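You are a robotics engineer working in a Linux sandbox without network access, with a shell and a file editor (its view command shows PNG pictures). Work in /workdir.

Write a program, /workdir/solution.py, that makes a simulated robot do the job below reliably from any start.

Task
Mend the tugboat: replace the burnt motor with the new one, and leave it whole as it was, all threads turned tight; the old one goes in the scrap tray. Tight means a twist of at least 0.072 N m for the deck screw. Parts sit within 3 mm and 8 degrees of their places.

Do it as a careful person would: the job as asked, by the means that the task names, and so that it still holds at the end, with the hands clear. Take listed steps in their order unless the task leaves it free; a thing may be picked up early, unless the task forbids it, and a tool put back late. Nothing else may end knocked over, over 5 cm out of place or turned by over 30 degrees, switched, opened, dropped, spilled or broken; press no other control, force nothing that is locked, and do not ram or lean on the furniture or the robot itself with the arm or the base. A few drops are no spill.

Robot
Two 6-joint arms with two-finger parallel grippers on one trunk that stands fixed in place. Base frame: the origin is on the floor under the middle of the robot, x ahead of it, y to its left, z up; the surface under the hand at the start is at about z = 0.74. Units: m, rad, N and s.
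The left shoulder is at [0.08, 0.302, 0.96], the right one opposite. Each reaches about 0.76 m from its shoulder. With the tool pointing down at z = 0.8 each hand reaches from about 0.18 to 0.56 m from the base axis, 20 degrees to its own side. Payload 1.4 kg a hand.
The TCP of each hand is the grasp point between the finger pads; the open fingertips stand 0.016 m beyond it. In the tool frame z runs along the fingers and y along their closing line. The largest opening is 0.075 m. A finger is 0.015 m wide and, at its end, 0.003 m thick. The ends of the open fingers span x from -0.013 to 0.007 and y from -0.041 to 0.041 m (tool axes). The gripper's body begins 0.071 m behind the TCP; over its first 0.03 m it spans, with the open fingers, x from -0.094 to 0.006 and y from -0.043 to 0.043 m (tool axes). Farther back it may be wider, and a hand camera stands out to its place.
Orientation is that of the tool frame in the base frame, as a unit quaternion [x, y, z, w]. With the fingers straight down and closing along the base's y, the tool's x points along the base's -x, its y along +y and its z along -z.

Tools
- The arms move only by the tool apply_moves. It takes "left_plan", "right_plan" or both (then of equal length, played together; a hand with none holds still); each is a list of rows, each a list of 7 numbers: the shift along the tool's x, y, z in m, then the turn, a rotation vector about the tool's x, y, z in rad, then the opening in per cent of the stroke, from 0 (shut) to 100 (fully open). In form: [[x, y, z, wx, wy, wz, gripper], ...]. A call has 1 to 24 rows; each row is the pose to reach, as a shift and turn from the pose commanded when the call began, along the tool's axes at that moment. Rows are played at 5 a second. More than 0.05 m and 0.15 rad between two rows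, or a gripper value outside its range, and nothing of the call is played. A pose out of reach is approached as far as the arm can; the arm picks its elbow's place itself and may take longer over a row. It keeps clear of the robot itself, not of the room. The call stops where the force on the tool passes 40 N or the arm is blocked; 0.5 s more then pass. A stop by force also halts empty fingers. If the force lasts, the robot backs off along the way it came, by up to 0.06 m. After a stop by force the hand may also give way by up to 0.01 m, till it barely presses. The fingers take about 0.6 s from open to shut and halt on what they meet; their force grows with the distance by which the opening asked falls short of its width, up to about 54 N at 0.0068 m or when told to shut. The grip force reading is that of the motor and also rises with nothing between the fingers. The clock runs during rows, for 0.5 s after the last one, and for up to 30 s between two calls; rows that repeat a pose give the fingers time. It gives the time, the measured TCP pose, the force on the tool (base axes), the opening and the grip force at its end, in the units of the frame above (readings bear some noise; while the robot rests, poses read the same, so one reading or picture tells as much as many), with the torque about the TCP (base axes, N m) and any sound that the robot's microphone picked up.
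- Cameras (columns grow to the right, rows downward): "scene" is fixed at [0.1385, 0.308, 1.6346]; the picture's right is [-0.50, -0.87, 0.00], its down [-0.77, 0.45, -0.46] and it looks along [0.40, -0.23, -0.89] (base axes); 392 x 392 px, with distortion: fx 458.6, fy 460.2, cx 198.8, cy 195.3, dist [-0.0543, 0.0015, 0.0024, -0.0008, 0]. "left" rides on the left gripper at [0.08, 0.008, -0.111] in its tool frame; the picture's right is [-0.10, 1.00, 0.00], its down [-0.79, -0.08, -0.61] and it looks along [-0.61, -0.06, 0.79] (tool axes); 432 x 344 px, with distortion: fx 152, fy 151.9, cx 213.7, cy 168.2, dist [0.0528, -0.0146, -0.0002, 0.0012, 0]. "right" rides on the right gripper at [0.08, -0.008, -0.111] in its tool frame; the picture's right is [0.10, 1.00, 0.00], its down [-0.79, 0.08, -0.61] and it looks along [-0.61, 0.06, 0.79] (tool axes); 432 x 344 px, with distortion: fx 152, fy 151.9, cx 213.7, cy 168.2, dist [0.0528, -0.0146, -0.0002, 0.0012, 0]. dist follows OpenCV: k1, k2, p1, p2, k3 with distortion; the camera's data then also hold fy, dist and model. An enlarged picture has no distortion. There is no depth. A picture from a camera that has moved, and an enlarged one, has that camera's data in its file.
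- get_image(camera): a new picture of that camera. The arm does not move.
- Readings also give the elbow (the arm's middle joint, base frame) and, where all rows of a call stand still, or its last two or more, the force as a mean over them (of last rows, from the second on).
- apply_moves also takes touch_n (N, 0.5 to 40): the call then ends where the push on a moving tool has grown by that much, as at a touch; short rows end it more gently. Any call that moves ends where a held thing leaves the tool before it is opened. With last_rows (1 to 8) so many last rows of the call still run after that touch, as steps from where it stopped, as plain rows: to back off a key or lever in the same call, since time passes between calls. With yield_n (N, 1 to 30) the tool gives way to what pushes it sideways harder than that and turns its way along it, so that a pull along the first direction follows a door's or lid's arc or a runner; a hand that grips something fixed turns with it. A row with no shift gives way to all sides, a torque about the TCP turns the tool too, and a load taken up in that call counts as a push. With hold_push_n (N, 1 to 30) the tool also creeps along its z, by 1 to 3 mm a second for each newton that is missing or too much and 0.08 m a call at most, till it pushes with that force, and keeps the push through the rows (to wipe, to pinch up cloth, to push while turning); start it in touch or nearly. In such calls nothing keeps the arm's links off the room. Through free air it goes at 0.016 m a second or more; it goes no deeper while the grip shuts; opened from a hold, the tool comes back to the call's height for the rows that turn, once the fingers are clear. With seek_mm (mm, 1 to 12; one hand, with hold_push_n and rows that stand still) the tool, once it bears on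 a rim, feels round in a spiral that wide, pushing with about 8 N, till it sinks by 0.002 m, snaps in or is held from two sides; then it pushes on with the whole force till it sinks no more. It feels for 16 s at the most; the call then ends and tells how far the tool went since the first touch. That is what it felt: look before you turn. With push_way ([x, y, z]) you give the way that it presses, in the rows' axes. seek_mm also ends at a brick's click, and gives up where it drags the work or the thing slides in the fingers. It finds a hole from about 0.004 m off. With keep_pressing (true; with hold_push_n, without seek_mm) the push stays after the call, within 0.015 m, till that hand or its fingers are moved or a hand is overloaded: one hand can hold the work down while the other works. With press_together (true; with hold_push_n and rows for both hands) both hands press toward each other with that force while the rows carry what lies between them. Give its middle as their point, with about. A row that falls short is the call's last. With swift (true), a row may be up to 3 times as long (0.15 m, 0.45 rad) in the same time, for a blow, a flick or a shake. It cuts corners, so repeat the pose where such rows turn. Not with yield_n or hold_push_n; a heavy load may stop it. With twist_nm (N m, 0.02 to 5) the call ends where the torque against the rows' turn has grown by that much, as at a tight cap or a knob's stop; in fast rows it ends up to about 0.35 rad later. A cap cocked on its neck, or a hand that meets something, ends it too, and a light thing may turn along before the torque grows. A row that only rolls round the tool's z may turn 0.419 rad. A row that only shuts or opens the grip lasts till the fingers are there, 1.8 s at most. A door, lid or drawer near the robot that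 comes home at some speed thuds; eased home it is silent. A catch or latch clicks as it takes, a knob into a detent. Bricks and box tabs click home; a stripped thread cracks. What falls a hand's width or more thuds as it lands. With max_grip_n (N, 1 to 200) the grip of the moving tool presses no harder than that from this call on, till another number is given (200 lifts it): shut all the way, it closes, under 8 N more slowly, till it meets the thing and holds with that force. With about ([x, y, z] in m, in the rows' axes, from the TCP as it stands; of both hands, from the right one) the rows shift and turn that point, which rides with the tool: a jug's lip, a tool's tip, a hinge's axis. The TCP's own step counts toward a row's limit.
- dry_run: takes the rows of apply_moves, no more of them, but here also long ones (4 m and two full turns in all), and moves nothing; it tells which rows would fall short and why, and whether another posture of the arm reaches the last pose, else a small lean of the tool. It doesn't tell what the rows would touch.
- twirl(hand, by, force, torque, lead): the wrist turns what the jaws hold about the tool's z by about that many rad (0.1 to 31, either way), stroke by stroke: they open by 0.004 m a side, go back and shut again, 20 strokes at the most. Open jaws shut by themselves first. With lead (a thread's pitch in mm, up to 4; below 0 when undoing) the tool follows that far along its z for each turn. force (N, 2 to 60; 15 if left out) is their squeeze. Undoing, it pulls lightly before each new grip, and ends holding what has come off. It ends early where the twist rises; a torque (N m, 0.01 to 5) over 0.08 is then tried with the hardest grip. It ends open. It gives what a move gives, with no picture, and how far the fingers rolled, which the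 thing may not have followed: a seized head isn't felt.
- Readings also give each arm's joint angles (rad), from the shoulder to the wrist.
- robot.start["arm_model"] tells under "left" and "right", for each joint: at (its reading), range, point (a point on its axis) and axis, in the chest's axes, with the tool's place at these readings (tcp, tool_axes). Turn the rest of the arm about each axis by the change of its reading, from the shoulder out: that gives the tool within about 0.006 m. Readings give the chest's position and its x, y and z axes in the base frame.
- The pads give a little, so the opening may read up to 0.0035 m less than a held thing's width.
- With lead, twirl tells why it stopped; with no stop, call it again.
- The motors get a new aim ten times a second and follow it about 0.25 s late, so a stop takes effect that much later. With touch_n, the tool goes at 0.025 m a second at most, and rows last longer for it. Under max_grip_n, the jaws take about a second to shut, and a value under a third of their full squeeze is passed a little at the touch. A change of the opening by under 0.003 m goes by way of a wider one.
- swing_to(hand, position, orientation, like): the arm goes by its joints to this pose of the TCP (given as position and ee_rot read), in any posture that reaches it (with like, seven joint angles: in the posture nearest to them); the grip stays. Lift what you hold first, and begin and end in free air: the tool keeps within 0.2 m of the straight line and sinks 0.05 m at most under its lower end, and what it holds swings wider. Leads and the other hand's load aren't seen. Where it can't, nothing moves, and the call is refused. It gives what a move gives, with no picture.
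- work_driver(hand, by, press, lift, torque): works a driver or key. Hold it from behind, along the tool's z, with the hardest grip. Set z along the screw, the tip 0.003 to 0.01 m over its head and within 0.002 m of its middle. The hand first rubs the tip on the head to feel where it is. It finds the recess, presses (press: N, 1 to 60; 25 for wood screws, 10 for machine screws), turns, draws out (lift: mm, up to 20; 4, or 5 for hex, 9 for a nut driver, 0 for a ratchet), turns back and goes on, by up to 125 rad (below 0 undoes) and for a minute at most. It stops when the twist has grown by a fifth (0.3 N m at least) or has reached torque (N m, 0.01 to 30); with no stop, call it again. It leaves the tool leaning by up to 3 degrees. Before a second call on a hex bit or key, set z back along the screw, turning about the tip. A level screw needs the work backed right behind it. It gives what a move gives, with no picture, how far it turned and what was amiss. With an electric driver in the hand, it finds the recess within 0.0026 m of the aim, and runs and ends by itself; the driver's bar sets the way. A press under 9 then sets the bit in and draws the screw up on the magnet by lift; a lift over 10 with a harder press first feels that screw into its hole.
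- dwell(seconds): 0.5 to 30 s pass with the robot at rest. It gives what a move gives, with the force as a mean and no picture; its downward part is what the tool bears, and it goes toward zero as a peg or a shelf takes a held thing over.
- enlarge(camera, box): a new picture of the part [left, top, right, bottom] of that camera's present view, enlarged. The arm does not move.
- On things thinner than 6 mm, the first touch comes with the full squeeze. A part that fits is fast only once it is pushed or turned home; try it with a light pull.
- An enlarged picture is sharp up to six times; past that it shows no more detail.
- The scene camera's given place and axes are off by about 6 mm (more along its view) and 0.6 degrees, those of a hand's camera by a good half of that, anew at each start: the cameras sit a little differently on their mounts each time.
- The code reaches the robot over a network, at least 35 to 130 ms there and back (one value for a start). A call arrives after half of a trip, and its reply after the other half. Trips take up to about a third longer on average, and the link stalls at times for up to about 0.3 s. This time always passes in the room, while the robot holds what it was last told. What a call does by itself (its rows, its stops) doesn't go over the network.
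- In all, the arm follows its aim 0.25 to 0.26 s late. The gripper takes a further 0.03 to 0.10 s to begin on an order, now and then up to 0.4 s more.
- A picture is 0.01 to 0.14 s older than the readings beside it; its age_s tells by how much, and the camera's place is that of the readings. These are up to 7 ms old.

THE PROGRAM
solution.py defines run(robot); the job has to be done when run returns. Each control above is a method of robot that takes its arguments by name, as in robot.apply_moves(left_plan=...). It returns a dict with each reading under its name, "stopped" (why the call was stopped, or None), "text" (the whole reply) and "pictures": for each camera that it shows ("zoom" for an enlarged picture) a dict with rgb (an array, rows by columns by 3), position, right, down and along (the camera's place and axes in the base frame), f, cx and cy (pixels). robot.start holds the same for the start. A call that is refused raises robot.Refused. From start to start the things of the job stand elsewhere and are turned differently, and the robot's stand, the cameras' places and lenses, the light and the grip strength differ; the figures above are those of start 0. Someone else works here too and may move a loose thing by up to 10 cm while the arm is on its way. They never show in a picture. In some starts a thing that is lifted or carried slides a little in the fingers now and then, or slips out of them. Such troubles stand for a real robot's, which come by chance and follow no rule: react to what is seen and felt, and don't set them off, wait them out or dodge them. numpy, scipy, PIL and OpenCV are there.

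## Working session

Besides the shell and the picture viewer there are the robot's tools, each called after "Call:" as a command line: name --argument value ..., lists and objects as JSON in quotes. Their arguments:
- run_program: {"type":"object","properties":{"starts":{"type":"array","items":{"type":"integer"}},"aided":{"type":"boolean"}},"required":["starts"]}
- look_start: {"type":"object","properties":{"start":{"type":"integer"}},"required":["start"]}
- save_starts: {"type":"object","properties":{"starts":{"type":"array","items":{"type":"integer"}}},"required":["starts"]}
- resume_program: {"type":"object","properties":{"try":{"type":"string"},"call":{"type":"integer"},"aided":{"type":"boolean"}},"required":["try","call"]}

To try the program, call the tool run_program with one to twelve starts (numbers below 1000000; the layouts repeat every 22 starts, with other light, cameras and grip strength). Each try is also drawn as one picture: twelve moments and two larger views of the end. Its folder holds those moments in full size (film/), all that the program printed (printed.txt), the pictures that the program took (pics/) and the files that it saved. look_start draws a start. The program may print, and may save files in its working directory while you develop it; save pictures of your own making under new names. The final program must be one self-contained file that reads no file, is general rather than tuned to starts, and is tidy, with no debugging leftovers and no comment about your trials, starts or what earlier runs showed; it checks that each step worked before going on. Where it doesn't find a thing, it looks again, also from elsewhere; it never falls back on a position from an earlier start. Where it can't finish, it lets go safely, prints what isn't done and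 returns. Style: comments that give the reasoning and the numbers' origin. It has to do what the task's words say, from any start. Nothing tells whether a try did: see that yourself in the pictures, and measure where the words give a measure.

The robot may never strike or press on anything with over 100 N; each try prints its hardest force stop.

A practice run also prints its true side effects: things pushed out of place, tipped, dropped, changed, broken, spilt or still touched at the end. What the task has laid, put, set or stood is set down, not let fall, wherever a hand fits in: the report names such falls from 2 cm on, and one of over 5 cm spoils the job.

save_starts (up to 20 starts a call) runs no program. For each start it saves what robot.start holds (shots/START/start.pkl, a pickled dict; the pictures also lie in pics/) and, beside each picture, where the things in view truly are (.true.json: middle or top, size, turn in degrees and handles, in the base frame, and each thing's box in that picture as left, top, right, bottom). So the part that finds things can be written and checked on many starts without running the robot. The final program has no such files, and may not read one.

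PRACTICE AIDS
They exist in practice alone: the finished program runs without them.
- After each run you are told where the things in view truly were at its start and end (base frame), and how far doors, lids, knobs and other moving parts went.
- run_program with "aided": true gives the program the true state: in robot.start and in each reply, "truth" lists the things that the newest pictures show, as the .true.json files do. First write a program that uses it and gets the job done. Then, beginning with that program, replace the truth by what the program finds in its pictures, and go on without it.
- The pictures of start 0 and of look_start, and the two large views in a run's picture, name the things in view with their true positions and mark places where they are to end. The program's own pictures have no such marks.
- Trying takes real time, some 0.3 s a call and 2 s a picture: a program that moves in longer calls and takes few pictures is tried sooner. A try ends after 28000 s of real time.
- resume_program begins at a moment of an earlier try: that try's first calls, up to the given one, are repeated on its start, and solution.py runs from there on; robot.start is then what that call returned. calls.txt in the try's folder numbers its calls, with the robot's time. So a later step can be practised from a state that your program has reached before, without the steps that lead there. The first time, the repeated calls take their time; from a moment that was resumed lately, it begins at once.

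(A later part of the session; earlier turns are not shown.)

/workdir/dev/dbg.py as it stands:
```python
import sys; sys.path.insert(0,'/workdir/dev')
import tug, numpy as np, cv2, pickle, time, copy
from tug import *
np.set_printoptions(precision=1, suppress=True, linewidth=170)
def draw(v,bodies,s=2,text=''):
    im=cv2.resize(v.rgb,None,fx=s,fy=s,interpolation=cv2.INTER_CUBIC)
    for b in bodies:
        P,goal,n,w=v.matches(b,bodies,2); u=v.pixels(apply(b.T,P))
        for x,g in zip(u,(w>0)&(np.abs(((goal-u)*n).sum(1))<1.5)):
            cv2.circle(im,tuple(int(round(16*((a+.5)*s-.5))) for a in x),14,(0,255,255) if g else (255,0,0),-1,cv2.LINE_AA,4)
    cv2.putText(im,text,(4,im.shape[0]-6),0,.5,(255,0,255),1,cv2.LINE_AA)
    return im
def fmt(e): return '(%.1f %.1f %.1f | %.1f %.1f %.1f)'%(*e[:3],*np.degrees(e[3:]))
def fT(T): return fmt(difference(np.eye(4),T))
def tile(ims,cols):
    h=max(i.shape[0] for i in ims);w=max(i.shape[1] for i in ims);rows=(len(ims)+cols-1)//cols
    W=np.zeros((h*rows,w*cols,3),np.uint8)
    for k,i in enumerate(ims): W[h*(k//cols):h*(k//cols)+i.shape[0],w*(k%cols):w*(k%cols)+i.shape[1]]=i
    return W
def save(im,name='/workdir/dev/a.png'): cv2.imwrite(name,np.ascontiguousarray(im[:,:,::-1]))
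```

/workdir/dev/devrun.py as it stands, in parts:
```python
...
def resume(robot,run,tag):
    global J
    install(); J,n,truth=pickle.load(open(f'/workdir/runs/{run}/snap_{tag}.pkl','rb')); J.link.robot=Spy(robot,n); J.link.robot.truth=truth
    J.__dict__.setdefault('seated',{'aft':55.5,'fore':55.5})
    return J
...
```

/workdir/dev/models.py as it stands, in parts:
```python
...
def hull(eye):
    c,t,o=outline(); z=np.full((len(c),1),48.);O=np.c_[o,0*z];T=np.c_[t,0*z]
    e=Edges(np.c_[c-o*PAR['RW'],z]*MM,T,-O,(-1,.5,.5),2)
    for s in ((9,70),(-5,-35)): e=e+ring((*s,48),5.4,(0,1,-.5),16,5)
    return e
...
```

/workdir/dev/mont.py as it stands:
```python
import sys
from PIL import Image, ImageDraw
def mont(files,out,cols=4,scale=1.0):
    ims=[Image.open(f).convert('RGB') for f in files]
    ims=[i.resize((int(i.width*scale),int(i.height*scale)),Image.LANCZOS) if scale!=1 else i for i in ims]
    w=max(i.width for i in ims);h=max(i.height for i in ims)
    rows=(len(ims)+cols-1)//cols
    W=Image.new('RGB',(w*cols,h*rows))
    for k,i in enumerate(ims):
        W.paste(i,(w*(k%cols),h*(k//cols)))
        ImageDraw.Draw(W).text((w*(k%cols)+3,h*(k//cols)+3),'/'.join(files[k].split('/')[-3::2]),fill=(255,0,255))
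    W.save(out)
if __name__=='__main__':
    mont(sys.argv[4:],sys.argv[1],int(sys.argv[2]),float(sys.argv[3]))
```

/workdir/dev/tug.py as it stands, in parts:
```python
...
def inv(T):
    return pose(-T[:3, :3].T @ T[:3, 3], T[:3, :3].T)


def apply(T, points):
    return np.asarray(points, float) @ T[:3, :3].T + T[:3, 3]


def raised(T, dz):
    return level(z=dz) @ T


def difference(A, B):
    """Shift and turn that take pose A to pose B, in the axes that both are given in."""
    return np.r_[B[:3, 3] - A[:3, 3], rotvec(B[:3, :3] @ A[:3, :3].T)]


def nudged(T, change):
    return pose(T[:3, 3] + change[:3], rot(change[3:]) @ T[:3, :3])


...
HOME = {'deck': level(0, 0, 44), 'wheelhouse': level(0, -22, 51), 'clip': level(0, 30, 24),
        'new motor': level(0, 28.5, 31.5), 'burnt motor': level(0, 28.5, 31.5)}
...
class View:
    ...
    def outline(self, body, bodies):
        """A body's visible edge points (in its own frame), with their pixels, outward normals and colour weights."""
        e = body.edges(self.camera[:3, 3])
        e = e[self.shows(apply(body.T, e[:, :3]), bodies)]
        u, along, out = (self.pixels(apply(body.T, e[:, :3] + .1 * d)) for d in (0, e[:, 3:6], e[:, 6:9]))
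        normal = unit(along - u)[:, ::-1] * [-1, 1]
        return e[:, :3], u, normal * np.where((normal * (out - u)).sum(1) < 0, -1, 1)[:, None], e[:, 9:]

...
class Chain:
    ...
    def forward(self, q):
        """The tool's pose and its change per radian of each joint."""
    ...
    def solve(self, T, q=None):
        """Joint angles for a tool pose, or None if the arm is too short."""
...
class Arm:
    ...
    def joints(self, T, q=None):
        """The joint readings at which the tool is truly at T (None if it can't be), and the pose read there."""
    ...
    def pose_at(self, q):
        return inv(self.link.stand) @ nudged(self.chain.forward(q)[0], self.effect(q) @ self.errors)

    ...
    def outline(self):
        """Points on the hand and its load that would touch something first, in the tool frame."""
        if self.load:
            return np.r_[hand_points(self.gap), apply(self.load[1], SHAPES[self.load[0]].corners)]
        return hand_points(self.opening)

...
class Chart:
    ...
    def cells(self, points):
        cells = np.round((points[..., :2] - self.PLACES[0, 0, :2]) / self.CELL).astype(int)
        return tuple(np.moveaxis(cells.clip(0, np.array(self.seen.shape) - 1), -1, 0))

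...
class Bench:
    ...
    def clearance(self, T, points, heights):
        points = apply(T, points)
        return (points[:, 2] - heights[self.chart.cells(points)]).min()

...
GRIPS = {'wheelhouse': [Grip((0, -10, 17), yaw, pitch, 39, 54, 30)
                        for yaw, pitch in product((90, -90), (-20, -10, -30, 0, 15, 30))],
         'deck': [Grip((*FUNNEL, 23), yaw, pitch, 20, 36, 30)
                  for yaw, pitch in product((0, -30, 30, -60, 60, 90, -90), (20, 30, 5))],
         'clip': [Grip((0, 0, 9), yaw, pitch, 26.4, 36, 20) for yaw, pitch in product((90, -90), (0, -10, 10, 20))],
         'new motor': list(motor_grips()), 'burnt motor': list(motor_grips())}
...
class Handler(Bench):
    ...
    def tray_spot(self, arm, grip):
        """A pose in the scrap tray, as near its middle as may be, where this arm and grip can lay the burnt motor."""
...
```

Call:
run_program --starts '[0,8,9,15]' --aided true

```text
start 0: the program ran to its end; ended at 440 s after 235 calls; force stops 0; side effects: none; picture: runs/046_start0/film.png
truly, at the start (base frame, m): tugboat hull middle [0.415, 0.176, 0.775], turned -90.0 degrees; new motor middle [0.506, 0.098, 0.748], turned 62.0 degrees; boat deck middle [0.415, 0.176, 0.805], turned -90.0 degrees; wheelhouse middle [0.415, 0.154, 0.808], turned -90.0 degrees; scrap tray top [0.48, -0.028, 0.744], turned -88.0 degrees; cross screwdriver middle [0.303, 0.042, 0.755], turned -109.0 degrees; screw tray middle [0.525, 0.38, 0.746], turned -90.0 degrees; scrap tray middle [0.48, -0.028, 0.752], turned -88.0 degrees; tugboat leaflet middle [0.707, 0.152, 0.873], turned -99.0 degrees
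truly, at the end (base frame, m): tugboat hull middle [0.415, 0.175, 0.775], turned -89.0 degrees; new motor middle [0.506, 0.098, 0.748], turned 62.0 degrees; boat deck middle [0.415, 0.175, 0.805], turned -89.0 degrees; deck screw middle [0.423, 0.245, 0.789], turned -89.0 degrees; wheelhouse middle [0.415, 0.153, 0.808], turned -89.0 degrees; scrap tray top [0.48, -0.028, 0.744], turned -88.0 degrees; cross screwdriver middle [0.303, 0.042, 0.755], turned -109.0 degrees; scrap tray middle [0.48, -0.028, 0.752], turned -88.0 degrees; screw tray middle [0.525, 0.38, 0.746], turned -90.0 degrees; tugboat leaflet middle [0.707, 0.152, 0.873], turned -99.0 degrees

start 8: the program ran to its end; ended at 418 s after 219 calls; force stops 0; side effects: none; picture: runs/046_start8/film.png
truly, at the start (base frame, m): tugboat hull middle [0.465, 0.176, 0.775], turned -90.0 degrees; new motor middle [0.557, 0.111, 0.748], turned -5.0 degrees; boat deck middle [0.465, 0.176, 0.805], turned -90.0 degrees; wheelhouse middle [0.465, 0.154, 0.808], turned -90.0 degrees; scrap tray top [0.551, -0.109, 0.744], turned 157.0 degrees; cross screwdriver middle [0.387, -0.123, 0.755], turned -100.0 degrees; scrap tray middle [0.551, -0.109, 0.752], turned 157.0 degrees; screw tray middle [0.575, 0.38, 0.746], turned -90.0 degrees
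truly, at the end (base frame, m): tugboat hull middle [0.465, 0.175, 0.775], turned -90.0 degrees; new motor middle [0.557, 0.111, 0.748], turned -5.0 degrees; boat deck middle [0.465, 0.175, 0.805], turned -90.0 degrees; deck screw middle [0.474, 0.245, 0.789], turned -90.0 degrees; wheelhouse middle [0.465, 0.153, 0.808], turned -90.0 degrees; scrap tray top [0.551, -0.109, 0.744], turned 157.0 degrees; screw tray middle [0.575, 0.38, 0.746], turned -90.0 degrees; cross screwdriver middle [0.387, -0.123, 0.755], turned -100.0 degrees; scrap tray middle [0.551, -0.109, 0.752], turned 157.0 degrees; tugboat leaflet middle [0.768, 0.133, 0.873], turned -92.0 degrees

start 9: the program crashed; ended at 492 s after 296 calls; force stops 0; side effects: tug house is still touched; picture: runs/046_start9/film.png
truly, at the start (base frame, m): tugboat hull middle [0.415, 0.176, 0.775], turned -90.0 degrees; new motor middle [0.527, 0.048, 0.748], turned -148.0 degrees; boat deck middle [0.415, 0.176, 0.805], turned -90.0 degrees; wheelhouse middle [0.415, 0.154, 0.808], turned -90.0 degrees; scrap tray top [0.573, -0.073, 0.744], turned -135.0 degrees; cross screwdriver middle [0.362, -0.091, 0.755], turned -96.0 degrees; screw tray middle [0.525, 0.38, 0.746], turned -90.0 degrees; scrap tray middle [0.573, -0.073, 0.752], turned -135.0 degrees; tugboat leaflet middle [0.694, 0.265, 0.873], turned -92.0 degrees
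truly, at the end (base frame, m): tugboat hull middle [0.416, 0.175, 0.775], turned -90.0 degrees; new motor middle [0.527, 0.048, 0.748], turned -148.0 degrees; boat deck middle [0.416, 0.175, 0.805], turned -90.0 degrees; wheelhouse middle [0.418, 0.142, 0.84], turned -89.0 degrees; scrap tray top [0.573, -0.073, 0.744], turned -135.0 degrees; cross screwdriver middle [0.362, -0.091, 0.755], turned -96.0 degrees; screw tray middle [0.525, 0.38, 0.746], turned -90.0 degrees; scrap tray middle [0.573, -0.073, 0.752], turned -135.0 degrees; tugboat leaflet middle [0.694, 0.265, 0.873], turned -92.0 degrees
Traceback (most recent call last):
  File "solution.py", line 24, in run
    J.travel(arm,raised(J.hull@HOME['wheelhouse'],45)@inv(arm.load[1])); J.put_on('wheelhouse')
                                                                         ~~~~~~~~^^^^^^^^^^^^^^
  File "/workdir/dev/devrun.py", line 44, in g
    try: return f(s,*a,**k)
                ~^^^^^^^^^^
  File "/workdir/dev/tug.py", line 1365, in put_on
    raise Failed(f'the {name} does not go into its place')
tug.Failed: the wheelhouse does not go into its place

start 15: the program ran to its end; ended at 395 s after 221 calls; force stops 0; side effects: none; picture: runs/046_start15/film.png
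truly, at the start (base frame, m): tugboat hull middle [0.465, 0.176, 0.775], turned -90.0 degrees; new motor middle [0.338, 0.023, 0.748], turned -75.0 degrees; boat deck middle [0.465, 0.176, 0.805], turned -90.0 degrees; wheelhouse middle [0.465, 0.154, 0.808], turned -90.0 degrees; scrap tray top [0.591, -0.005, 0.744], turned -107.0 degrees; cross screwdriver middle [0.435, -0.078, 0.755], turned -60.0 degrees; scrap tray middle [0.591, -0.005, 0.752], turned -107.0 degrees; screw tray middle [0.575, 0.38, 0.746], turned -90.0 degrees
truly, at the end (base frame, m): tugboat hull middle [0.465, 0.175, 0.775], turned -89.0 degrees; new motor middle [0.338, 0.023, 0.748], turned -75.0 degrees; boat deck middle [0.465, 0.175, 0.805], turned -89.0 degrees; deck screw middle [0.474, 0.245, 0.789], turned -89.0 degrees; wheelhouse middle [0.466, 0.153, 0.808], turned -89.0 degrees; scrap tray top [0.591, -0.005, 0.744], turned -107.0 degrees; scrap tray middle [0.591, -0.005, 0.752], turned -107.0 degrees; cross screwdriver middle [0.435, -0.078, 0.755], turned -60.0 degrees; screw tray middle [0.575, 0.38, 0.746], turned -90.0 degrees; tugboat leaflet middle [0.781, 0.19, 0.873], turned -88.0 degrees
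```

```bash
cd /workdir/dev; cat > t.py <<'EOF'
from dbg import *
for s in (0,8,15,9):
    data,chain,S,errors,load=pickle.load(open(f'../runs/046_start{s}/err.pkl','rb'))
    print('start',s,'errors deg',np.degrees(errors[6:12]),'stand',errors[:3])
    c=apply(load[1],(0,0,16.7))
    rows=[]
    for tag,q,read,sides,centre,yaw,tilt,true in data:
        rows.append(np.r_[read[:3,3],q[2]*10,np.degrees(q[5]),centre-apply(true,c),centre-apply(read,c)])
    rows=np.array(rows); rows[:,5:8]-=rows[0,5:8]
    print(' mine: mean',rows[:,5:8].mean(0),'sd',rows[:,5:8].std(0),'max',np.abs(rows[:,5:8]).max(0),' raw: mean',rows[:,8:].mean(0),'sd',rows[:,8:].std(0))
    if s in(0,9): print(rows[np.argsort(rows[:,3])][::2] if s==0 else rows[::3])
EOF
python3 t.py
```

```text
start 0 errors deg [-0.3 -0.3  0.2 -0.9  1.3  2.6] stand [-3.7  5.7  1.7]
 mine: mean [-1.1 -0.9 -0.8] sd [2.7 1.8 1. ] max [6.7 5.3 3.6]  raw: mean [-1.   0.6  1.3] sd [1.7 2.3 1.3]
[[ 597.8  244.6  881.5    7.2   58.1   -0.7   -4.4   -1.2   -0.5   -2.6    3.4]
 [ 457.1  -89.2  906.7    8.4   33.1   -6.7   -0.4   -3.6   -4.9   -3.4    1.2]
 [ 523.   304.2  905.7    9.9  -27.     0.1   -1.4   -0.3   -2.2    0.4    2.1]
 [ 396.7   18.3  899.2   10.3  -20.    -5.4    0.1   -1.5   -2.5    0.1    0.7]
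 [ 483.5  187.3  895.    11.8   88.6   -0.1   -5.     0.7    2.    -1.     2.5]
 [ 535.9   79.5  905.5   12.1   22.1   -3.9   -3.7   -1.8   -2.8   -3.1    2.6]
 [ 486.6  335.5  891.6   12.3 -103.5    1.4    0.4   -1.4   -3.1    3.7   -1.4]
 [ 500.8  112.8  897.8   12.8  -58.7   -2.9    0.    -1.3   -2.     3.9    0.4]
 [ 407.   -40.7  893.6   13.4   58.2   -6.    -1.2   -3.5   -2.1   -2.4    1.4]
 [ 420.2  160.2  906.9   13.5  -42.9   -1.2    0.2   -0.4   -1.7    0.1    1.7]
 [ 440.8  140.8  889.6   14.    85.7    0.1   -0.9   -1.3    2.1   -0.5   -0.3]
 [ 503.1   54.9  900.6   14.6   16.3   -5.3   -3.2   -1.8   -2.9   -1.1    2.8]
 [ 430.7  289.4  897.2   14.8  -41.3   -0.3   -0.8    0.3   -2.4    0.1    2.3]
 [ 385.8  366.4  888.9   14.9   -0.5    3.8    0.3    0.4    1.2    1.4    1.2]
 [ 402.3  390.4  906.5   15.    55.9    3.9   -1.1   -0.2    0.6    2.    -0.6]
 [ 459.1  374.6  900.9   15.2   34.5    2.7   -3.5   -0.3    0.5   -1.2    2.2]
 [ 382.8  127.4  891.3   15.8  101.8   -0.3   -3.4   -1.3    2.9   -3.8    1.7]
 [ 429.6   66.5  909.1   16.6  -63.2   -3.6    1.5   -2.    -2.1    4.    -1.2]
 [ 384.9  343.8  887.9   17.6   43.     2.1   -1.9    0.7    0.4    0.     1.7]
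 [ 352.5  112.7  887.3   18.   -72.    -1.7    2.7   -1.1   -0.2    4.1    0.5]
 [ 374.4  112.8  908.    18.3  -17.    -2.1    2.1   -0.3   -1.8    0.7    2. ]
 [ 416.2  145.7  863.2   18.4   96.6    0.     0.     0.     1.6    2.6   -0.5]
 [ 349.7  191.1  883.    18.9  -70.9   -0.3    0.6   -0.2   -0.5    1.2    2.4]]
start 8 errors deg [-0.2  0.   0.1  0.7  0.9  1.4] stand [2.2 1.6 1.8]
 mine: mean [ 0.  -0.5 -0.9] sd [2.2 2.8 1.7] max [4.5 6.4 6.2]  raw: mean [-0.3  2.9 -1.1] sd [1.2 3.1 2.1]
start 15 errors deg [ 0.  -0.1 -0.   0.2  1.9  0.4] stand [-3.6 -4.7  1.5]
 mine: mean [-1.6 -0.5 -1.4] sd [3.  2.  1.4] max [8.  5.8 5.4]  raw: mean [-0.9  1.2  0.4] sd [1.2 2.  1.5]
start 9 errors deg [-0.4  0.3  0.3  2.1 -2.2  1.4] stand [10.2  8.   3. ]
 mine: mean [-1.8  0.  -7.2] sd [2.3 5.6 3.8] max [ 7.2 14.5 17.7]  raw: mean [-2.   5.9 -9.5] sd [3.  8.6 5.6]
[[416.7 143.4 859.9  19.1  99.4   0.    0.    0.    0.3   5.9   1.4]
 [533.8 322.1 901.4  15.5 -46.7  -2.7  -4.3  -1.2  -2.7  -1.9  -4.6]
 [376.6 111.5 914.5  18.8 -14.4  -3.2   2.1  -7.2  -4.4  11.  -10.4]
 [443.6 142.1 891.2  14.9  88.4  -1.3  -4.2  -3.7  -1.6   2.3  -3.8]
 [424.5 155.  916.2  18.1  56.3  -2.5   0.8  -6.8  -2.2   8.2 -12.3]
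 [433.3  70.1 909.   17.2 -60.4   0.2   4.8  -7.2  -1.6  12.2  -8.1]
 [382.2 372.6 887.9  15.8   1.2  -2.3  -5.1  -1.   -1.1  -5.    0.5]
 [409.5  -2.  889.9  14.2  46.8  -0.4   4.   -8.3  -0.6  14.6 -12.9]
 [357.4 353.9 904.2  18.9 -60.7  -3.3  -0.2  -5.5  -4.6   3.   -7. ]
 [458.2 151.8 905.8  13.4 -45.2  -2.2   4.1  -7.   -4.   11.9  -8.8]
 [389.9 192.  893.   18.9 -47.5  -2.8   5.7  -8.3  -5.2  11.4 -10.1]
 [453.7 219.2 893.1  17.  -27.1  -5.5   5.  -11.4  -7.2   8.9 -14.2]
 [487.5 192.5 899.   12.8  91.3  -2.   -7.   -8.1  -2.4  -2.2  -9.4]
 [393.7 398.4 903.5  16.   56.9   0.6 -14.5  -6.3   5.  -15.4  -3.3]
 [383.8 350.9 888.9  18.4  44.6  -4.6 -11.8  -9.4  -3.1 -11.3  -9.4]]
```

```bash
cd /workdir/dev; cat > t.py <<'EOF'
from dbg import *
np.set_printoptions(precision=2)
for s in (0,8,15):
    data,chain,S,errors,load=pickle.load(open(f'../runs/046_start{s}/err.pkl','rb'))
    print('start',s,'errors deg',np.degrees(errors[6:12]),'play',np.degrees(errors[12:]))
    c=apply(load[1],(0,0,16.7)); print('c',c)
    Y=[];A={k:[] for k in('const','tool','joint','play','lin')}; yaw=[]
    for tag,q,read,sides,centre,yw,tilt,true in data:
        J=chain.forward(q)[1]; Jc=J[:3]+np.cross(J[3:].T,read[:3,:3]@c).T
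        Y.append(centre-apply(read,c)); A['const'].append(np.eye(3)); A['tool'].append(read[:3,:3]); A['joint'].append(Jc*np.pi/180); A['play'].append(Jc*sides*np.pi/180)
        A['lin'].append(np.kron(np.eye(3),(read[:3,3]-[450,150,900])[None,:2]/100))
    Y=np.concatenate(Y)
    for m in (('const',),('const','tool'),('const','tool','play'),('const','tool','lin'),('const','tool','joint'),('const','tool','joint','play'),('const','tool','lin','play')):
        X=np.hstack([np.vstack(A[k]) for k in m]); b=np.linalg.solve(X.T@X+.05*np.eye(X.shape[1]),X.T@Y); r=(Y-X@b).reshape(-1,3)
        print('  ',m,'res',r.std(0),'coef',b)
EOF
python3 t.py
```

```text
start 0 errors deg [-0.26 -0.27  0.16 -0.93  1.34  2.56] play [-0.2  -0.01 -0.03 -0.01 -0.05  0.07]
c [-9.56 -0.08 10.94]
   ('const',) res [1.68 2.26 1.27] coef [-0.95  0.59  1.31]
   ('const', 'tool') res [0.82 1.05 1.22] coef [ 0.05  1.17 -2.68  0.23 -2.05 -4.38]
   ('const', 'tool', 'play') res [0.82 0.97 1.12] coef [-0.26  1.21 -2.12  0.09 -2.03 -3.78 -0.04 -0.06  0.01 -0.   -0.13  0.49]
   ('const', 'tool', 'lin') res [0.75 0.74 1.18] coef [ 0.16  0.87 -2.56  0.46 -2.   -4.39 -0.37 -0.12 -0.41  0.6   0.58 -0.05]
   ('const', 'tool', 'joint') res [0.56 0.72 0.66] coef [-1.6   0.58 -2.76  0.63 -1.58 -3.77  0.37 -0.07 -0.06 -0.3   1.3   0.95]
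   ('const', 'tool', 'joint', 'play') res [0.5  0.54 0.59] coef [-2.66  0.81 -0.99  0.64 -1.53 -2.98  0.36  0.21 -0.26 -0.35  1.26  1.01 -0.1  -0.06 -0.01 -0.05 -0.07  0.19]
   ('const', 'tool', 'lin', 'play') res [0.69 0.56 1.13] coef [-0.23  0.77 -1.84  0.33 -1.92 -3.57 -0.55 -0.02 -0.28  0.78  0.17 -0.   -0.1  -0.05  0.03 -0.02 -0.13  0.22]
start 8 errors deg [-0.18  0.04  0.11  0.65  0.94  1.4 ] play [ 0.02 -0.02 -0.04 -0.   -0.01  0.06]
c [-10.24  -0.02  10.03]
   ('const',) res [1.25 3.14 2.09] coef [-0.28  2.89 -1.06]
   ('const', 'tool') res [1.39 2.62 1.73] coef [ 0.96  2.51 -1.19  2.22 -0.01 -0.88]
   ('const', 'tool', 'play') res [1.09 1.91 1.74] coef [ 0.62  2.63 -0.64  2.05 -0.25 -0.32 -0.27 -0.04 -0.07 -0.06 -0.16 -0.77]
   ('const', 'tool', 'lin') res [0.8  1.1  0.98] coef [ 0.82  3.16 -1.92  1.49 -0.65 -1.22 -0.73 -0.54 -0.57 -1.63 -0.5   1.06]
   ('const', 'tool', 'joint') res [0.55 0.87 1.17] coef [ 8.12 -0.08 -1.64  0.51 -0.46 -4.32  0.08  0.1   0.36  1.52  0.38  0.18]
   ('const', 'tool', 'joint', 'play') res [0.46 0.59 1.07] coef [ 6.77  0.36  0.5   0.52 -0.44 -3.24  0.07  0.54 -0.09  1.63  0.33  0.26 -0.12 -0.08  0.01 -0.05 -0.16 -0.28]
   ('const', 'tool', 'lin', 'play') res [0.61 0.76 0.94] coef [ 0.56  3.12 -1.07  1.45 -0.68 -0.33 -0.79 -0.4  -0.46 -1.39 -0.87  1.14 -0.13 -0.07 -0.01 -0.09 -0.17 -0.52]
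start 15 errors deg [ 0.01 -0.12 -0.04  0.23  1.87  0.39] play [-0.08 -0.04 -0.04 -0.04 -0.03 -0.04]
c [-9.56 -0.16 11.37]
   ('const',) res [1.16 1.98 1.5 ] coef [-0.91  1.18  0.36]
   ('const', 'tool') res [0.92 1.2  1.37] coef [ 0.2   1.05 -2.09  1.04 -0.62 -3.02]
   ('const', 'tool', 'play') res [0.8  0.84 1.33] coef [-0.09  1.17 -1.12  0.9  -0.8  -2.03 -0.13 -0.05 -0.07 -0.05 -0.24 -0.34]
   ('const', 'tool', 'lin') res [0.7  0.91 1.27] coef [ 0.19  1.19 -2.45  0.81 -0.81 -3.26 -0.69 -0.21 -0.99 -0.29 -0.09  0.35]
   ('const', 'tool', 'joint') res [0.56 0.85 0.99] coef [ 2.39 -0.19 -1.61  0.54 -0.59 -4.08  0.43  0.2  -0.05  0.61  1.32  0.42]
   ('const', 'tool', 'joint', 'play') res [0.51 0.61 0.9 ] coef [ 1.26  0.22  0.31  0.59 -0.67 -3.03  0.42  0.51 -0.35  0.62  1.27  0.39 -0.11 -0.07 -0.02 -0.05 -0.15 -0.2 ]
   ('const', 'tool', 'lin', 'play') res [0.66 0.65 1.22] coef [-0.08  1.21 -1.58  0.76 -0.85 -2.35 -0.67 -0.08 -0.84 -0.1  -0.27  0.4  -0.11 -0.06 -0.04 -0.02 -0.19 -0.26]
```

```bash
cd /workdir/dev; cat > t.py <<'EOF'
from dbg import *
np.set_printoptions(precision=1)
sets=[pickle.load(open(f'../runs/046_start{s}/err.pkl','rb')) for s in (0,8,15)]
def test(D,k=1.,pseudo=None):
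    out=[]
    for data,chain,S,errors,load in sets:
        c=apply(load[1],(0,0,16.7))
        def eff(q,sides):
            T,J=chain.forward(q); J=J.copy(); J[:3]*=k; sh=np.eye(6); sh[:3,3:]=np.cross(np.eye(3),T[:3,3]-S[:3,3]).T
            return np.c_[sh,J,J*sides]
        P=np.diag(np.array(D)**2)
        if pseudo:
            for d in data[1:13]:
                H=eff(d[1],0*d[3])[:3]; H[:,:6]=0
                P=P-P@H.T@np.linalg.solve(H@P@H.T+np.eye(3)*pseudo**2,H@P)
        tag,q,read,sides,centre,yw,tilt,true=data[0]
        H=eff(q,sides); x=P@H.T@np.linalg.solve(H@P@H.T+np.diag([.5,.5,.5,.003,.003,.003])**2,difference(read,true))
        E=np.array([d[4]-apply(nudged(d[2],eff(d[1],d[3])@x),c) for d in data]); E-=E[0]
        out.append(E)
    E=np.vstack(out); return 'rms',np.sqrt((E**2).mean(0)),'max',np.abs(E).max(0)
play=[.003,.002,.002,.003,.003,.005]
for j in ([.012,.012,.015,.025,.025,.03],[.006,.006,.006,.025,.025,.03],[.003,.003,.003,.025,.025,.03]):
  for st in ([10,10,6,.003,.003,.02],[10,10,6,.001,.001,.02]):
    for k in (1,.6,.3,0):
        print(j[0],st[3],k,*test(st+j+play,k),' | pseudo',*test(st+j+play,k,6))
EOF
python3 t.py
```

```text
0.012 0.003 1 rms [3.6 2.9 1.5] max [12.3  9.5  5.8]  | pseudo rms [3.3 3.  1.6] max [13.1  9.5  6.6]
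0.012 0.003 0.6 rms [3.1 2.9 1.4] max [11.6  9.   5.3]  | pseudo rms [3.  3.  1.4] max [12.5  9.4  5.7]
0.012 0.003 0.3 rms [2.8 3.  1.8] max [11.2  8.7  4.9]  | pseudo rms [2.8 3.  1.8] max [11.7  9.   5. ]
0.012 0.003 0 rms [2.7 3.2 2.4] max [11.1  8.5  5. ]  | pseudo rms [2.7 3.2 2.4] max [11.1  8.5  5. ]
0.012 0.001 1 rms [3.6 2.9 1.5] max [12.3  9.6  5.9]  | pseudo rms [3.3 3.  1.6] max [13.3  9.6  6.7]
0.012 0.001 0.6 rms [3.1 2.9 1.4] max [11.6  9.   5.3]  | pseudo rms [3.  3.  1.5] max [12.6  9.5  5.8]
0.012 0.001 0.3 rms [2.8 3.  1.8] max [11.2  8.7  4.9]  | pseudo rms [2.9 3.  1.8] max [11.8  9.   5.1]
0.012 0.001 0 rms [2.7 3.2 2.4] max [11.1  8.5  5.1]  | pseudo rms [2.7 3.2 2.4] max [11.1  8.5  5.1]
0.006 0.003 1 rms [3.3 2.8 1.5] max [11.5  8.8  6. ]  | pseudo rms [3.3 3.  1.5] max [13.   9.9  6.7]
0.006 0.003 0.6 rms [3.  2.9 1.4] max [11.4  8.7  5.4]  | pseudo rms [3.  3.  1.4] max [12.5  9.6  5.7]
0.006 0.003 0.3 rms [2.8 3.  1.8] max [11.4  8.8  5. ]  | pseudo rms [2.9 3.  1.8] max [11.8  9.1  5.1]
0.006 0.003 0 rms [2.8 3.2 2.4] max [11.6  8.9  5. ]  | pseudo rms [2.8 3.2 2.4] max [11.6  8.9  5. ]
0.006 0.001 1 rms [3.4 2.8 1.5] max [11.5  8.8  6. ]  | pseudo rms [3.4 3.  1.6] max [13.2 10.   6.9]
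0.006 0.001 0.6 rms [3.  2.9 1.4] max [11.4  8.7  5.5]  | pseudo rms [3.  3.  1.5] max [12.6  9.6  5.8]
0.006 0.001 0.3 rms [2.8 3.  1.8] max [11.4  8.8  5. ]  | pseudo rms [2.9 3.  1.8] max [11.9  9.1  5.1]
0.006 0.001 0 rms [2.8 3.2 2.4] max [11.6  8.9  5.1]  | pseudo rms [2.8 3.2 2.4] max [11.6  8.9  5.1]
0.003 0.003 1 rms [3.3 2.7 1.5] max [11.2  8.6  6.1]  | pseudo rms [3.3 2.9 1.5] max [13.  10.   6.7]
0.003 0.003 0.6 rms [3.  2.9 1.4] max [11.3  8.7  5.5]  | pseudo rms [3.  3.  1.4] max [12.5  9.6  5.7]
0.003 0.003 0.3 rms [2.8 3.  1.8] max [11.5  8.8  5. ]  | pseudo rms [2.9 3.  1.8] max [11.9  9.1  5.1]
0.003 0.003 0 rms [2.8 3.2 2.4] max [11.7  9.   5. ]  | pseudo rms [2.8 3.2 2.4] max [11.7  9.   5. ]
0.003 0.001 1 rms [3.3 2.7 1.5] max [11.3  8.6  6.1]  | pseudo rms [3.4 3.  1.6] max [13.3 10.1  6.9]
0.003 0.001 0.6 rms [3.  2.9 1.4] max [11.3  8.7  5.5]  | pseudo rms [3.1 3.  1.5] max [12.6  9.7  5.8]
0.003 0.001 0.3 rms [2.9 3.  1.8] max [11.5  8.8  5.1]  | pseudo rms [2.9 3.  1.8] max [11.9  9.2  5.1]
0.003 0.001 0 rms [2.8 3.2 2.4] max [11.7  9.   5.1]  | pseudo rms [2.8 3.2 2.4] max [11.7  9.   5.1]
```

```bash
cd /workdir/runs; for s in 3 5 11; do echo "--- $s"; grep -E "^#|FAIL|File \"/workdir/dev/tug" 042_start$s/log.txt | tail -22 | cut -c1-170; done; python3 ../dev/mont.py ../dev/a.png 4 0.66 042_start3/chart.png 042_start5/chart.png 042_start11/chart.png 042_start2/chart.png
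```

```text
--- 3
#335 ..check_load right
#339 ..lay_down right (-94.0 -60.0 7.5 | 0.0 0.0 30.0)
#344 .pick_up new motor left Grip(place [ 0.   3.5 -3.3] (-0.0 6.2 12.0 | 122.0 122.0 -10.7) w19.3 skew0)
#344 ..travel left (-98.5 -56.5 55.5 | 85.3 148.4 -7.5) 32
#344 ...rest right
#356 ..check_load left
#357 put_on new motor
#357 .travel left (0.7 32.5 89.0 | 120.0 123.4 -10.7)
#359 .check_load left
#370 .check_load left
#375 fetch clip
#375 .pick_up clip left Grip(place [0 0 9] (0.0 0.0 24.5 | 127.3 127.3 0.0) w26.4 skew0)
#375 ..travel left (-81.4 117.1 60.5 | 127.0 127.6 0.0) 36
#385 ..check_load left
#386 put_on clip
#386 .travel left (-0.3 30.7 93.9 | 124.8 127.3 -3.9)
  File "/workdir/dev/tug.py", line 1551, in <lambda>
  File "/workdir/dev/tug.py", line 1527, in install
  File "/workdir/dev/tug.py", line 1344, in put_on
  File "/workdir/dev/tug.py", line 889, in travel
  File "/workdir/dev/tug.py", line 906, in swing
FAIL Failed('there is no clear way for the left hand')
--- 5
#274 .lay_down left (-94.0 -60.0 -0.0 | 0.0 0.0 -20.0)
#279 take_off burnt motor
#279 .travel left (-0.5 31.3 93.0 | 127.4 -127.1 0.1) 32
#288 .release_boat
#288 .check_load left
#290 scrap
#290 .fetch burnt motor
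#290 ..park left
#290 ...travel left (18.0 149.0 56.9 | -125.4 123.2 7.2)
#291 ...check_load left
#294 ...travel left (-173.9 36.9 57.1 | -125.7 123.3 7.6)
#295 ...check_load left
#299 ...lay_down left (-174.0 36.0 7.5 | 0.0 0.0 0.0)
#303 ..pick_up burnt motor left Grip(place [ 0.   3.5 -2.6] (-0.0 8.8 11.9 | 116.4 116.4 -20.5) w19.3 skew0)
#303 ...travel left (-177.3 45.5 55.4 | 116.6 116.2 -20.6) 32
#314 ...check_load left
#315 .travel left (8.4 -213.6 62.5 | 67.9 145.1 -12.6)
  File "/workdir/dev/tug.py", line 1520, in scrap_motor
  File "/workdir/dev/tug.py", line 1282, in scrap
  File "/workdir/dev/tug.py", line 889, in travel
  File "/workdir/dev/tug.py", line 895, in swing
FAIL Failed('the left arm does not reach')
--- 11
#257 .travel left (-78.0 114.9 60.3 | -127.3 126.0 3.1)
#258 .check_load left
#262 .lay_down left (-78.0 116.0 -0.0 | 0.0 0.0 0.0)
#266 take_off burnt motor
#266 .travel left (-0.6 31.3 93.1 | -127.1 127.4 -0.0) 32
#275 .release_boat
#275 .check_load left
#277 scrap
#277 .fetch burnt motor
#277 ..park left
#277 ...travel left (-94.2 -57.0 53.6 | 127.5 -127.0 -0.4)
#278 ...check_load left
#282 ...lay_down left (-94.0 -60.0 7.5 | 0.0 0.0 0.0)
#287 ..pick_up burnt motor left Grip(place [ 0.   3.5 -1.4] (-0.0 13.5 10.4 | 104.1 104.1 -37.9) w19.3 skew0)
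#287 ...travel left (-94.9 -45.2 53.9 | 104.1 104.1 -37.9) 32
#298 ...check_load left
#299 ..park left
  File "/workdir/dev/tug.py", line 1520, in scrap_motor
  File "/workdir/dev/tug.py", line 1280, in scrap
  File "/workdir/dev/tug.py", line 1261, in fetch
  File "/workdir/dev/tug.py", line 1222, in park
FAIL Failed('there is no room to put the burnt motor down')
```

View /workdir/dev/a.png

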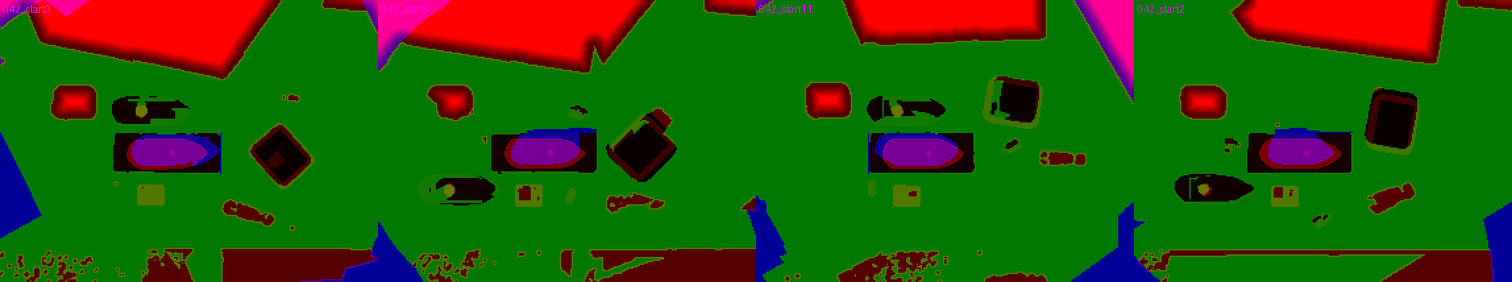

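```bash
cd /workdir/dev; cat > t.py <<'EOF'
from dbg import *
def load(run,tag='fail'):
    J,n,truth=pickle.load(open(f'/workdir/runs/{run}/snap_{tag}.pkl','rb')); return J
J=load('042_start3'); arm=J.left
goal=raised(J.hull@HOME['clip'],45)@inv(arm.load[1])
start,end=arm.planned,arm.joints(goal)[0]; print(start,end)
heights,points=J.heights(),arm.outline()
print([J.clearance(T,points,heights) for T in (arm.aim,goal)])
s = np.linspace(0, 1, 60)[:, None]
for lift in (0,.08,.17,.3,.5):
    path = start + (end - start) * (s if lift == 0 else ((s - .12) / .76).clip(0, 1))
    path += lift * (np.minimum(s, 1 - s) / .18).clip(0, 1) * [0, -1, 0, 1, 0, 0]
    poses = [arm.pose_at(q) for q in path]
    c=np.array([J.clearance(T,points,heights) for T in poses]); k=c.argmin(); P=apply(poses[k],points); j=(P[:,2]-heights[J.chart.cells(P)]).argmin()
    print(lift,k,c[k],P[j],points[j])
J=load('042_start5'); arm=J.left; print(J.loose['scrap tray'][:3,3], fT(inv(arm.load[1])), fT(arm.grip.pose))
T=J.tray_spot(arm,arm.grip); print(fT(T))
for h in (0,20,36,40): print(h,arm.joints(raised(T@inv(arm.load[1]),h))[0])
J=load('042_start11'); arm=J.left; print(J.loose['scrap tray'][:3,3], fT(inv(arm.load[1])), fT(arm.grip.pose))
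ways=[w for w in product((J.left,J.right),GRIPS['burnt motor']) if w[1].opening<40 and J.tray_spot(*w) is not None]
print([(w[0].name,GRIPS['burnt motor'].index(w[1])) for w in ways])
EOF
python3 t.py; sed -n '/^#287 ..pick_up/,$p' ../runs/042_start11/log.txt | cut -c1-180 | head -24
```

```text
[ 0.5  0.7  1.7  0.8  1.6 -1. ] [ 0.6  1.1  0.8  1.3  1.5 -0.9]
[np.float64(18.374679840976114), np.float64(20.87563227230123)]
0 21 1.2682558097696557 [-28.9  73.2  49.5] [-6.2 13.5 25. ]
0.08 0 2.9411469941618833 [-70.2 118.4  36.9] [ 3.8 10.7 24.5]
0.17 0 2.9411469941618833 [-70.2 118.4  36.9] [ 3.8 10.7 24.5]
0.3 0 2.9411469941618833 [-70.2 118.4  36.9] [ 3.8 10.7 24.5]
0.5 0 2.9411469941618833 [-70.2 118.4  36.9] [ 3.8 10.7 24.5]
[  13.7 -220.2   -0. ] (0.2 8.5 11.0 | 115.8 115.4 -21.6) (-0.0 8.8 11.9 | 116.4 116.4 -20.5)
(13.7 -220.2 11.5 | 0.0 0.0 40.0)
0 [ 0.6  1.3  0.6  0.8  1.5 -0.2]
20 [ 0.6  1.3  0.6  0.9  1.5 -0.2]
36 [ 0.6  1.3  0.5  1.   1.5 -0.2]
40 None
[ 117.5 -206.5   -0. ] (-0.3 14.7 8.0 | 102.6 103.3 -38.8) (-0.0 13.5 10.4 | 104.1 104.1 -37.9)
[('left', 36), ('left', 43), ('left', 52), ('left', 59), ('right', 20), ('right', 27), ('right', 36), ('right', 43), ('right', 52), ('right', 59)]
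#287 ..pick_up burnt motor left Grip(place [ 0.   3.5 -1.4] (-0.0 13.5 10.4 | 104.1 104.1 -37.9) w19.3 skew0)
#287 ...travel left (-94.9 -45.2 53.9 | 104.1 104.1 -37.9) 32
      v69 56/63 68/75 cam (-0.8 0.1 -1.2 | -0.0 0.2 -0.1) body (0.4 -0.8 0.2 | -0.0 0.0 -0.2)
      v70 47/63 cam (-0.0 0.0 -0.0 | 0.0 -0.0 -0.0) body (-94.8 -58.9 8.0 | 0.0 -0.0 0.7)
   #292 move left tip [-96.  -55.6  38.3] off (-1.2 -0.2 -0.3 | 0.1 -0.1 -0.2) F [1.6 1.4 2.4] M [-0.06, 0.05, -0.09] gap 32.1 ff 0.2
   #293 move left tip [-95.  -55.3  30.3] off (-0.2 0.2 -0.3 | 0.1 0.2 -0.1) F [-0.9  0.1  2.7] M [-0.02, 0.02, -0.02] gap 32.1 ff 0.0
      v71 43/55 cam (-0.0 0.0 -0.0 | 0.0 0.0 -0.0) body (-95.4 -59.4 8.2 | 0.0 -0.0 0.7)
   #295 move left tip [-94.9 -55.9  21.6] off (0.6 0.0 0.9 | -0.0 0.1 -0.1) F [-1.   0.5  3.5] M [-0.04, 0.06, -0.07] gap 32.1 ff 0.1
   #296 move left tip [-95.1 -55.8   5.8] off (0.4 0.1 -0.9 | 0.0 0.1 -0.1) F [0.  0.3 3.7] M [-0.07, 0.06, -0.06] gap 32.1 ff 0.0
   #297 jaws left tip [-94.9 -55.7   5.3] off (0.6 0.2 -1.4 | 0.1 0.0 -0.0) F [-5.6  1.   2.5] M [-0.01, -0.06, -0.04] gap 18.6 ff 24.5
#298 ...check_load left
      v72 46/61 cam (0.0 -0.0 -0.0 | 0.0 0.0 0.0) body (-5.7 0.2 15.8 | -102.6 -103.3 38.8)
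   load (-0.3 14.7 8.0 | 102.6 103.3 -38.8)
   T@298 tugboat hull [ 0. -1. 35.] yaw -90.0 tilt 0 [ 8. 63.]
   T@298 burnt motor [-93. -55.  44.] yaw 91.0 tilt 0 [37. 52.]
#299 ..park left
Traceback (most recent call last):
  File "/workdir/dev/devrun.py", line 86, in steps
    print('=====',k,text); f(); snapshot(k)
                           ~^^
  File "/workdir/dev/tug.py", line 1520, in scrap_motor
    self.scrap()
    ~~~~~~~~~~^^
  File "/workdir/dev/devrun.py", line 44, in g
```

```bash
cd /workdir/runs/046_start9; sed -n '/put_on/,$p' log.txt | cut -c1-180 | grep -v hull | head -50; python3 - <<'EOF'
import sys; sys.path.insert(0,'/workdir/dev')
from dbg import *
data,chain,S,errors,load=pickle.load(open('err.pkl','rb'))
print(' '.join(f"{apply(inv(d[7]),d[4]).round().astype(int).tolist()}" for d in data))
EOF
ls v*.jpg | tail -40 | head -3
```

```text
#201 put_on wheelhouse
#201 .travel left (-0.1 -28.6 127.2 | 116.3 -116.1 20.1)
      v9 83/90 38/45 cam (-0.1 0.9 -0.4 | 0.1 0.1 0.1) body (-0.2 -1.4 0.0 | -0.0 -0.0 0.2)
#203 .check_load left
      v10 20/76 cam (-0.0 0.0 0.0 | -0.0 -0.0 -0.0) body (-15.5 -0.5 27.4 | -115.7 117.0 -20.0)
      v11 27/76 cam (0.0 0.0 0.0 | -0.0 0.0 0.0) body (-17.5 -0.3 29.7 | -116.1 117.2 -19.5)
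      v12 27/72 cam (0.0 0.0 0.0 | -0.0 0.0 -0.0) body (-18.6 -0.4 32.2 | -119.3 114.5 -20.0)
      v13 21/75 cam (0.0 0.0 0.0 | -0.0 0.0 -0.0) body (-14.6 -0.4 28.6 | -118.9 121.6 -13.0)
      v14 20/70 cam (0.0 0.0 0.0 | -0.0 0.0 0.0) body (-15.5 -0.3 31.7 | -119.1 121.6 -12.8)
      v15 23/69 cam (0.0 0.0 0.0 | -0.0 0.0 -0.0) body (-17.1 -0.8 34.1 | -124.4 116.9 -13.5)
      v16 10/75 cam (-0.0 -0.0 -0.0 | 0.0 -0.0 0.0) body (-16.1 0.2 26.7 | -110.0 111.9 -26.5)
      v17 35/75 cam (0.0 -0.0 -0.0 | 0.0 0.0 0.0) body (-19.3 0.1 30.4 | -111.9 111.4 -28.1)
      v18 34/75 cam (0.0 0.0 -0.0 | 0.0 0.0 -0.0) body (-19.4 -0.3 31.3 | -112.4 111.3 -27.1)
   load (0.0 -5.3 31.2 | 116.1 -116.3 20.0)
   T@203 wheelhouse [  1. -32. 105.] yaw -90.0 tilt 11 [ 83. 126.]
      v19 87/89 38/45 cam (0.3 0.5 0.1 | 0.0 -0.0 0.1) body (-0.2 -1.5 0.0 | -0.0 -0.0 0.2)
   #207 move left tip [ -0.3 -32.4  91.2] off (-0.0 1.7 -0.4 | 0.3 0.1 0.4) F [-0.3  0.7  2.7] M [0.09, 0.06, -0.02] gap 39.2 ff 28.4
   #208 move left tip [ -0.9 -35.   85.8] off (-0.6 -1.0 -0.8 | 0.2 0.0 0.2) F [-0.2  1.   2.6] M [0.11, 0.05, -0.04] gap 39.2 ff 27.4
   #209 move left tip [  0.2 -34.6  81. ] off (0.4 -0.6 0.4 | 0.1 0.1 0.3) F [-1.8  1.4  1.7] M [0.11, 0.02, 0.01] gap 39.2 ff 28.3
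   #210 move left tip [  0.9 -35.7  75.5] off (1.1 -1.3 7.7 | -1.3 0.0 0.4) F [-3.9  7.4 16.1] M [0.06, 0.04, -0.09] gap 39.2 ff 28.1
   #210 NOTE down wheelhouse left tip [  0.9 -35.7  75.5] off (1.1 -1.3 7.7 | -1.3 0.0 0.4) F [-3.9  7.4 16.1] M [0.06, 0.04, -0.09] gap 39.2 ff 28.1
   #211 press(4, 0) left tip [  1.5 -34.4  76.8] off (1.7 -0.2 1.3 | -0.5 -0.0 0.1) F [-0.3  1.2  0.1] M [-0.17, -0.06, -0.01] gap 39.2 ff 28.1
   #212 press(8, 4) left tip [  0.9 -33.1  76.4] off (1.2 1.0 -0.4 | -0.2 0.1 0.2) F [-3.9  0.6  3.6] M [-0.17, -0.09, 0.0] gap 39.2 ff 27.4
   #213 press(12, 8) left tip [  0.  -33.4  75.6] off (0.3 0.7 -0.8 | -0.0 -0.1 0.0) F [4.  1.6 7.9] M [-0.11, -0.03, -0.01] gap 39.2 ff 28.4
   #214 press(16, 12) left tip [ -0.3 -33.3  75.2] off (-0.1 0.8 -0.4 | -0.1 -0.2 0.1) F [ 1.5  2.8 11.1] M [-0.19, -0.03, -0.09] gap 39.2 ff 27.9
   #215 press(20, 16) left tip [ -0.7 -32.2  73.6] off (-0.4 1.9 -1.6 | -0.1 0.1 0.2) F [-1.   1.6 15.8] M [-0.24, 0.0, -0.03] gap 39.2 ff 28.6
   #216 press(24, 20) left tip [ -2.2 -30.6  70.8] off (-1.7 3.4 -2.8 | 0.0 1.0 0.2) F [ 1.7  3.4 21.7] M [-0.12, 0.12, -0.02] gap 39.2 ff 28.7
   #217 press(2, 24) left tip [  1.4 -33.1  75. ] off (1.7 1.2 4.1 | -0.5 -0.0 0.0) F [1.6 5.1 5.6] M [-0.08, 0.01, -0.02] gap 39.2 ff 28.3
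      v20 87/89 41/47 cam (0.6 0.1 0.5 | -0.0 -0.1 0.0) body (-0.3 -1.5 0.0 | -0.0 -0.0 0.3)
#218 .check_load left
      v21 19/76 cam (0.0 0.0 -0.0 | 0.0 -0.0 -0.0) body (-15.7 -0.3 28.3 | -115.6 116.2 -21.1)
      v22 29/76 cam (0.0 -0.0 -0.0 | 0.0 -0.0 0.0) body (-17.3 -0.2 31.5 | -117.3 114.9 -21.1)
      v23 28/73 cam (0.0 0.0 0.0 | -0.0 0.0 -0.0) body (-18.2 -0.5 32.3 | -118.1 115.1 -20.0)
      v24 23/75 cam (0.0 0.0 -0.0 | -0.0 -0.0 0.0) body (-14.3 -0.3 29.6 | -119.3 121.1 -13.6)
      v25 22/70 cam (-0.0 0.0 0.0 | -0.0 -0.0 0.0) body (-15.1 -0.3 32.0 | -119.0 120.9 -13.3)
      v26 21/69 cam (0.0 0.0 0.0 | -0.0 0.0 -0.0) body (-16.7 -0.7 34.3 | -123.9 117.5 -13.5)
      v27 24/75 cam (0.0 -0.0 -0.0 | 0.0 -0.0 0.0) body (-17.5 0.4 26.9 | -110.7 111.8 -26.9)
      v28 35/75 cam (0.0 -0.0 -0.0 | 0.0 -0.0 0.0) body (-18.9 -0.0 30.0 | -112.2 112.2 -26.9)
      v29 35/75 cam (-0.0 0.0 0.0 | -0.0 0.0 -0.0) body (-19.0 -0.3 30.7 | -112.5 112.1 -26.0)
   load (0.0 -5.3 31.2 | 116.1 -116.3 20.0)
   T@218 wheelhouse [  3. -32.  70.] yaw -90.0 tilt 6 [51. 90.]
   #219 NOTE pressed wheelhouse (2.4 1.0 7.8 | -0.5 -0.1 0.0) left tip [  2.1 -33.   75.5] off (1.7 1.2 4.1 | -0.5 -0.0 0.0) F [1.6 5.1 5.6] M [-0.08, 0.01, -0.02] gap 39.2 ff 28.3
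   T@218 wheelhouse [  3. -32.  70.] yaw -90.0 tilt 6 [51. 90.]
      v30 83/91 41/49 cam (-1.1 -0.9 -0.5 | -0.1 0.2 -0.2) body (-0.6 -1.3 0.0 | -0.0 -0.1 0.5)
#221 .check_load left
      v31 19/76 cam (-0.0 0.0 -0.0 | -0.0 -0.0 -0.0) body (-15.6 -0.5 27.5 | -115.9 116.7 -20.1)
      v32 22/76 cam (0.0 0.0 0.0 | -0.0 0.0 0.0) body (-17.3 -0.3 30.0 | -116.3 117.4 -19.0)
      v33 28/73 cam (0.0 0.0 0.0 | -0.0 0.0 -0.0) body (-18.4 -0.5 32.4 | -118.2 115.0 -20.2)
      v34 22/75 cam (0.0 -0.0 -0.0 | 0.0 0.0 -0.0) body (-14.1 0.1 29.5 | -123.0 116.7 -13.9)
      v35 20/70 cam (0.0 0.0 0.0 | -0.0 0.0 0.0) body (-15.2 -0.3 31.9 | -119.1 121.0 -13.2)
[-9, 0, 13] [-2, 1, 11] [-6, 0, 11] [-10, -6, 14] [-7, 0, 11] [-4, 3, 23] [-4, -1, 18] [-1, 5, 19] [-3, -1, 18] [-5, 0, 16] [-7, 2, 19] [-7, -5, 15] [-4, 1, 17] [-4, 0, 16] [-1, -4, 14] [-2, 0, 15] [0, 1, 13] [-3, 3, 19] [-7, -5, 14] [-5, 0, 18] [-7, 0, 17] [-6, 3, 20] [-9, 0, 18] [-6, 1, 22] [-10, -3, 18] [-1, 1, 18] [-4, 1, 19] [-5, -1, 19] [-5, 1, 19] [1, -1, 18] [-2, -1, 19] [-4, -1, 19] [-6, -5, 21] [0, 0, 21] [0, 4, 27] [4, 1, 20] [-1, 0, 19] [-4, -5, 20] [-1, 2, 23] [4, -2, 22] [-1, 2, 25] [-6, -3, 21] [4, -3, 21] [-2, 0, 23] [3, -2, 20]
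v075.jpg
v076.jpg
v077.jpg
```

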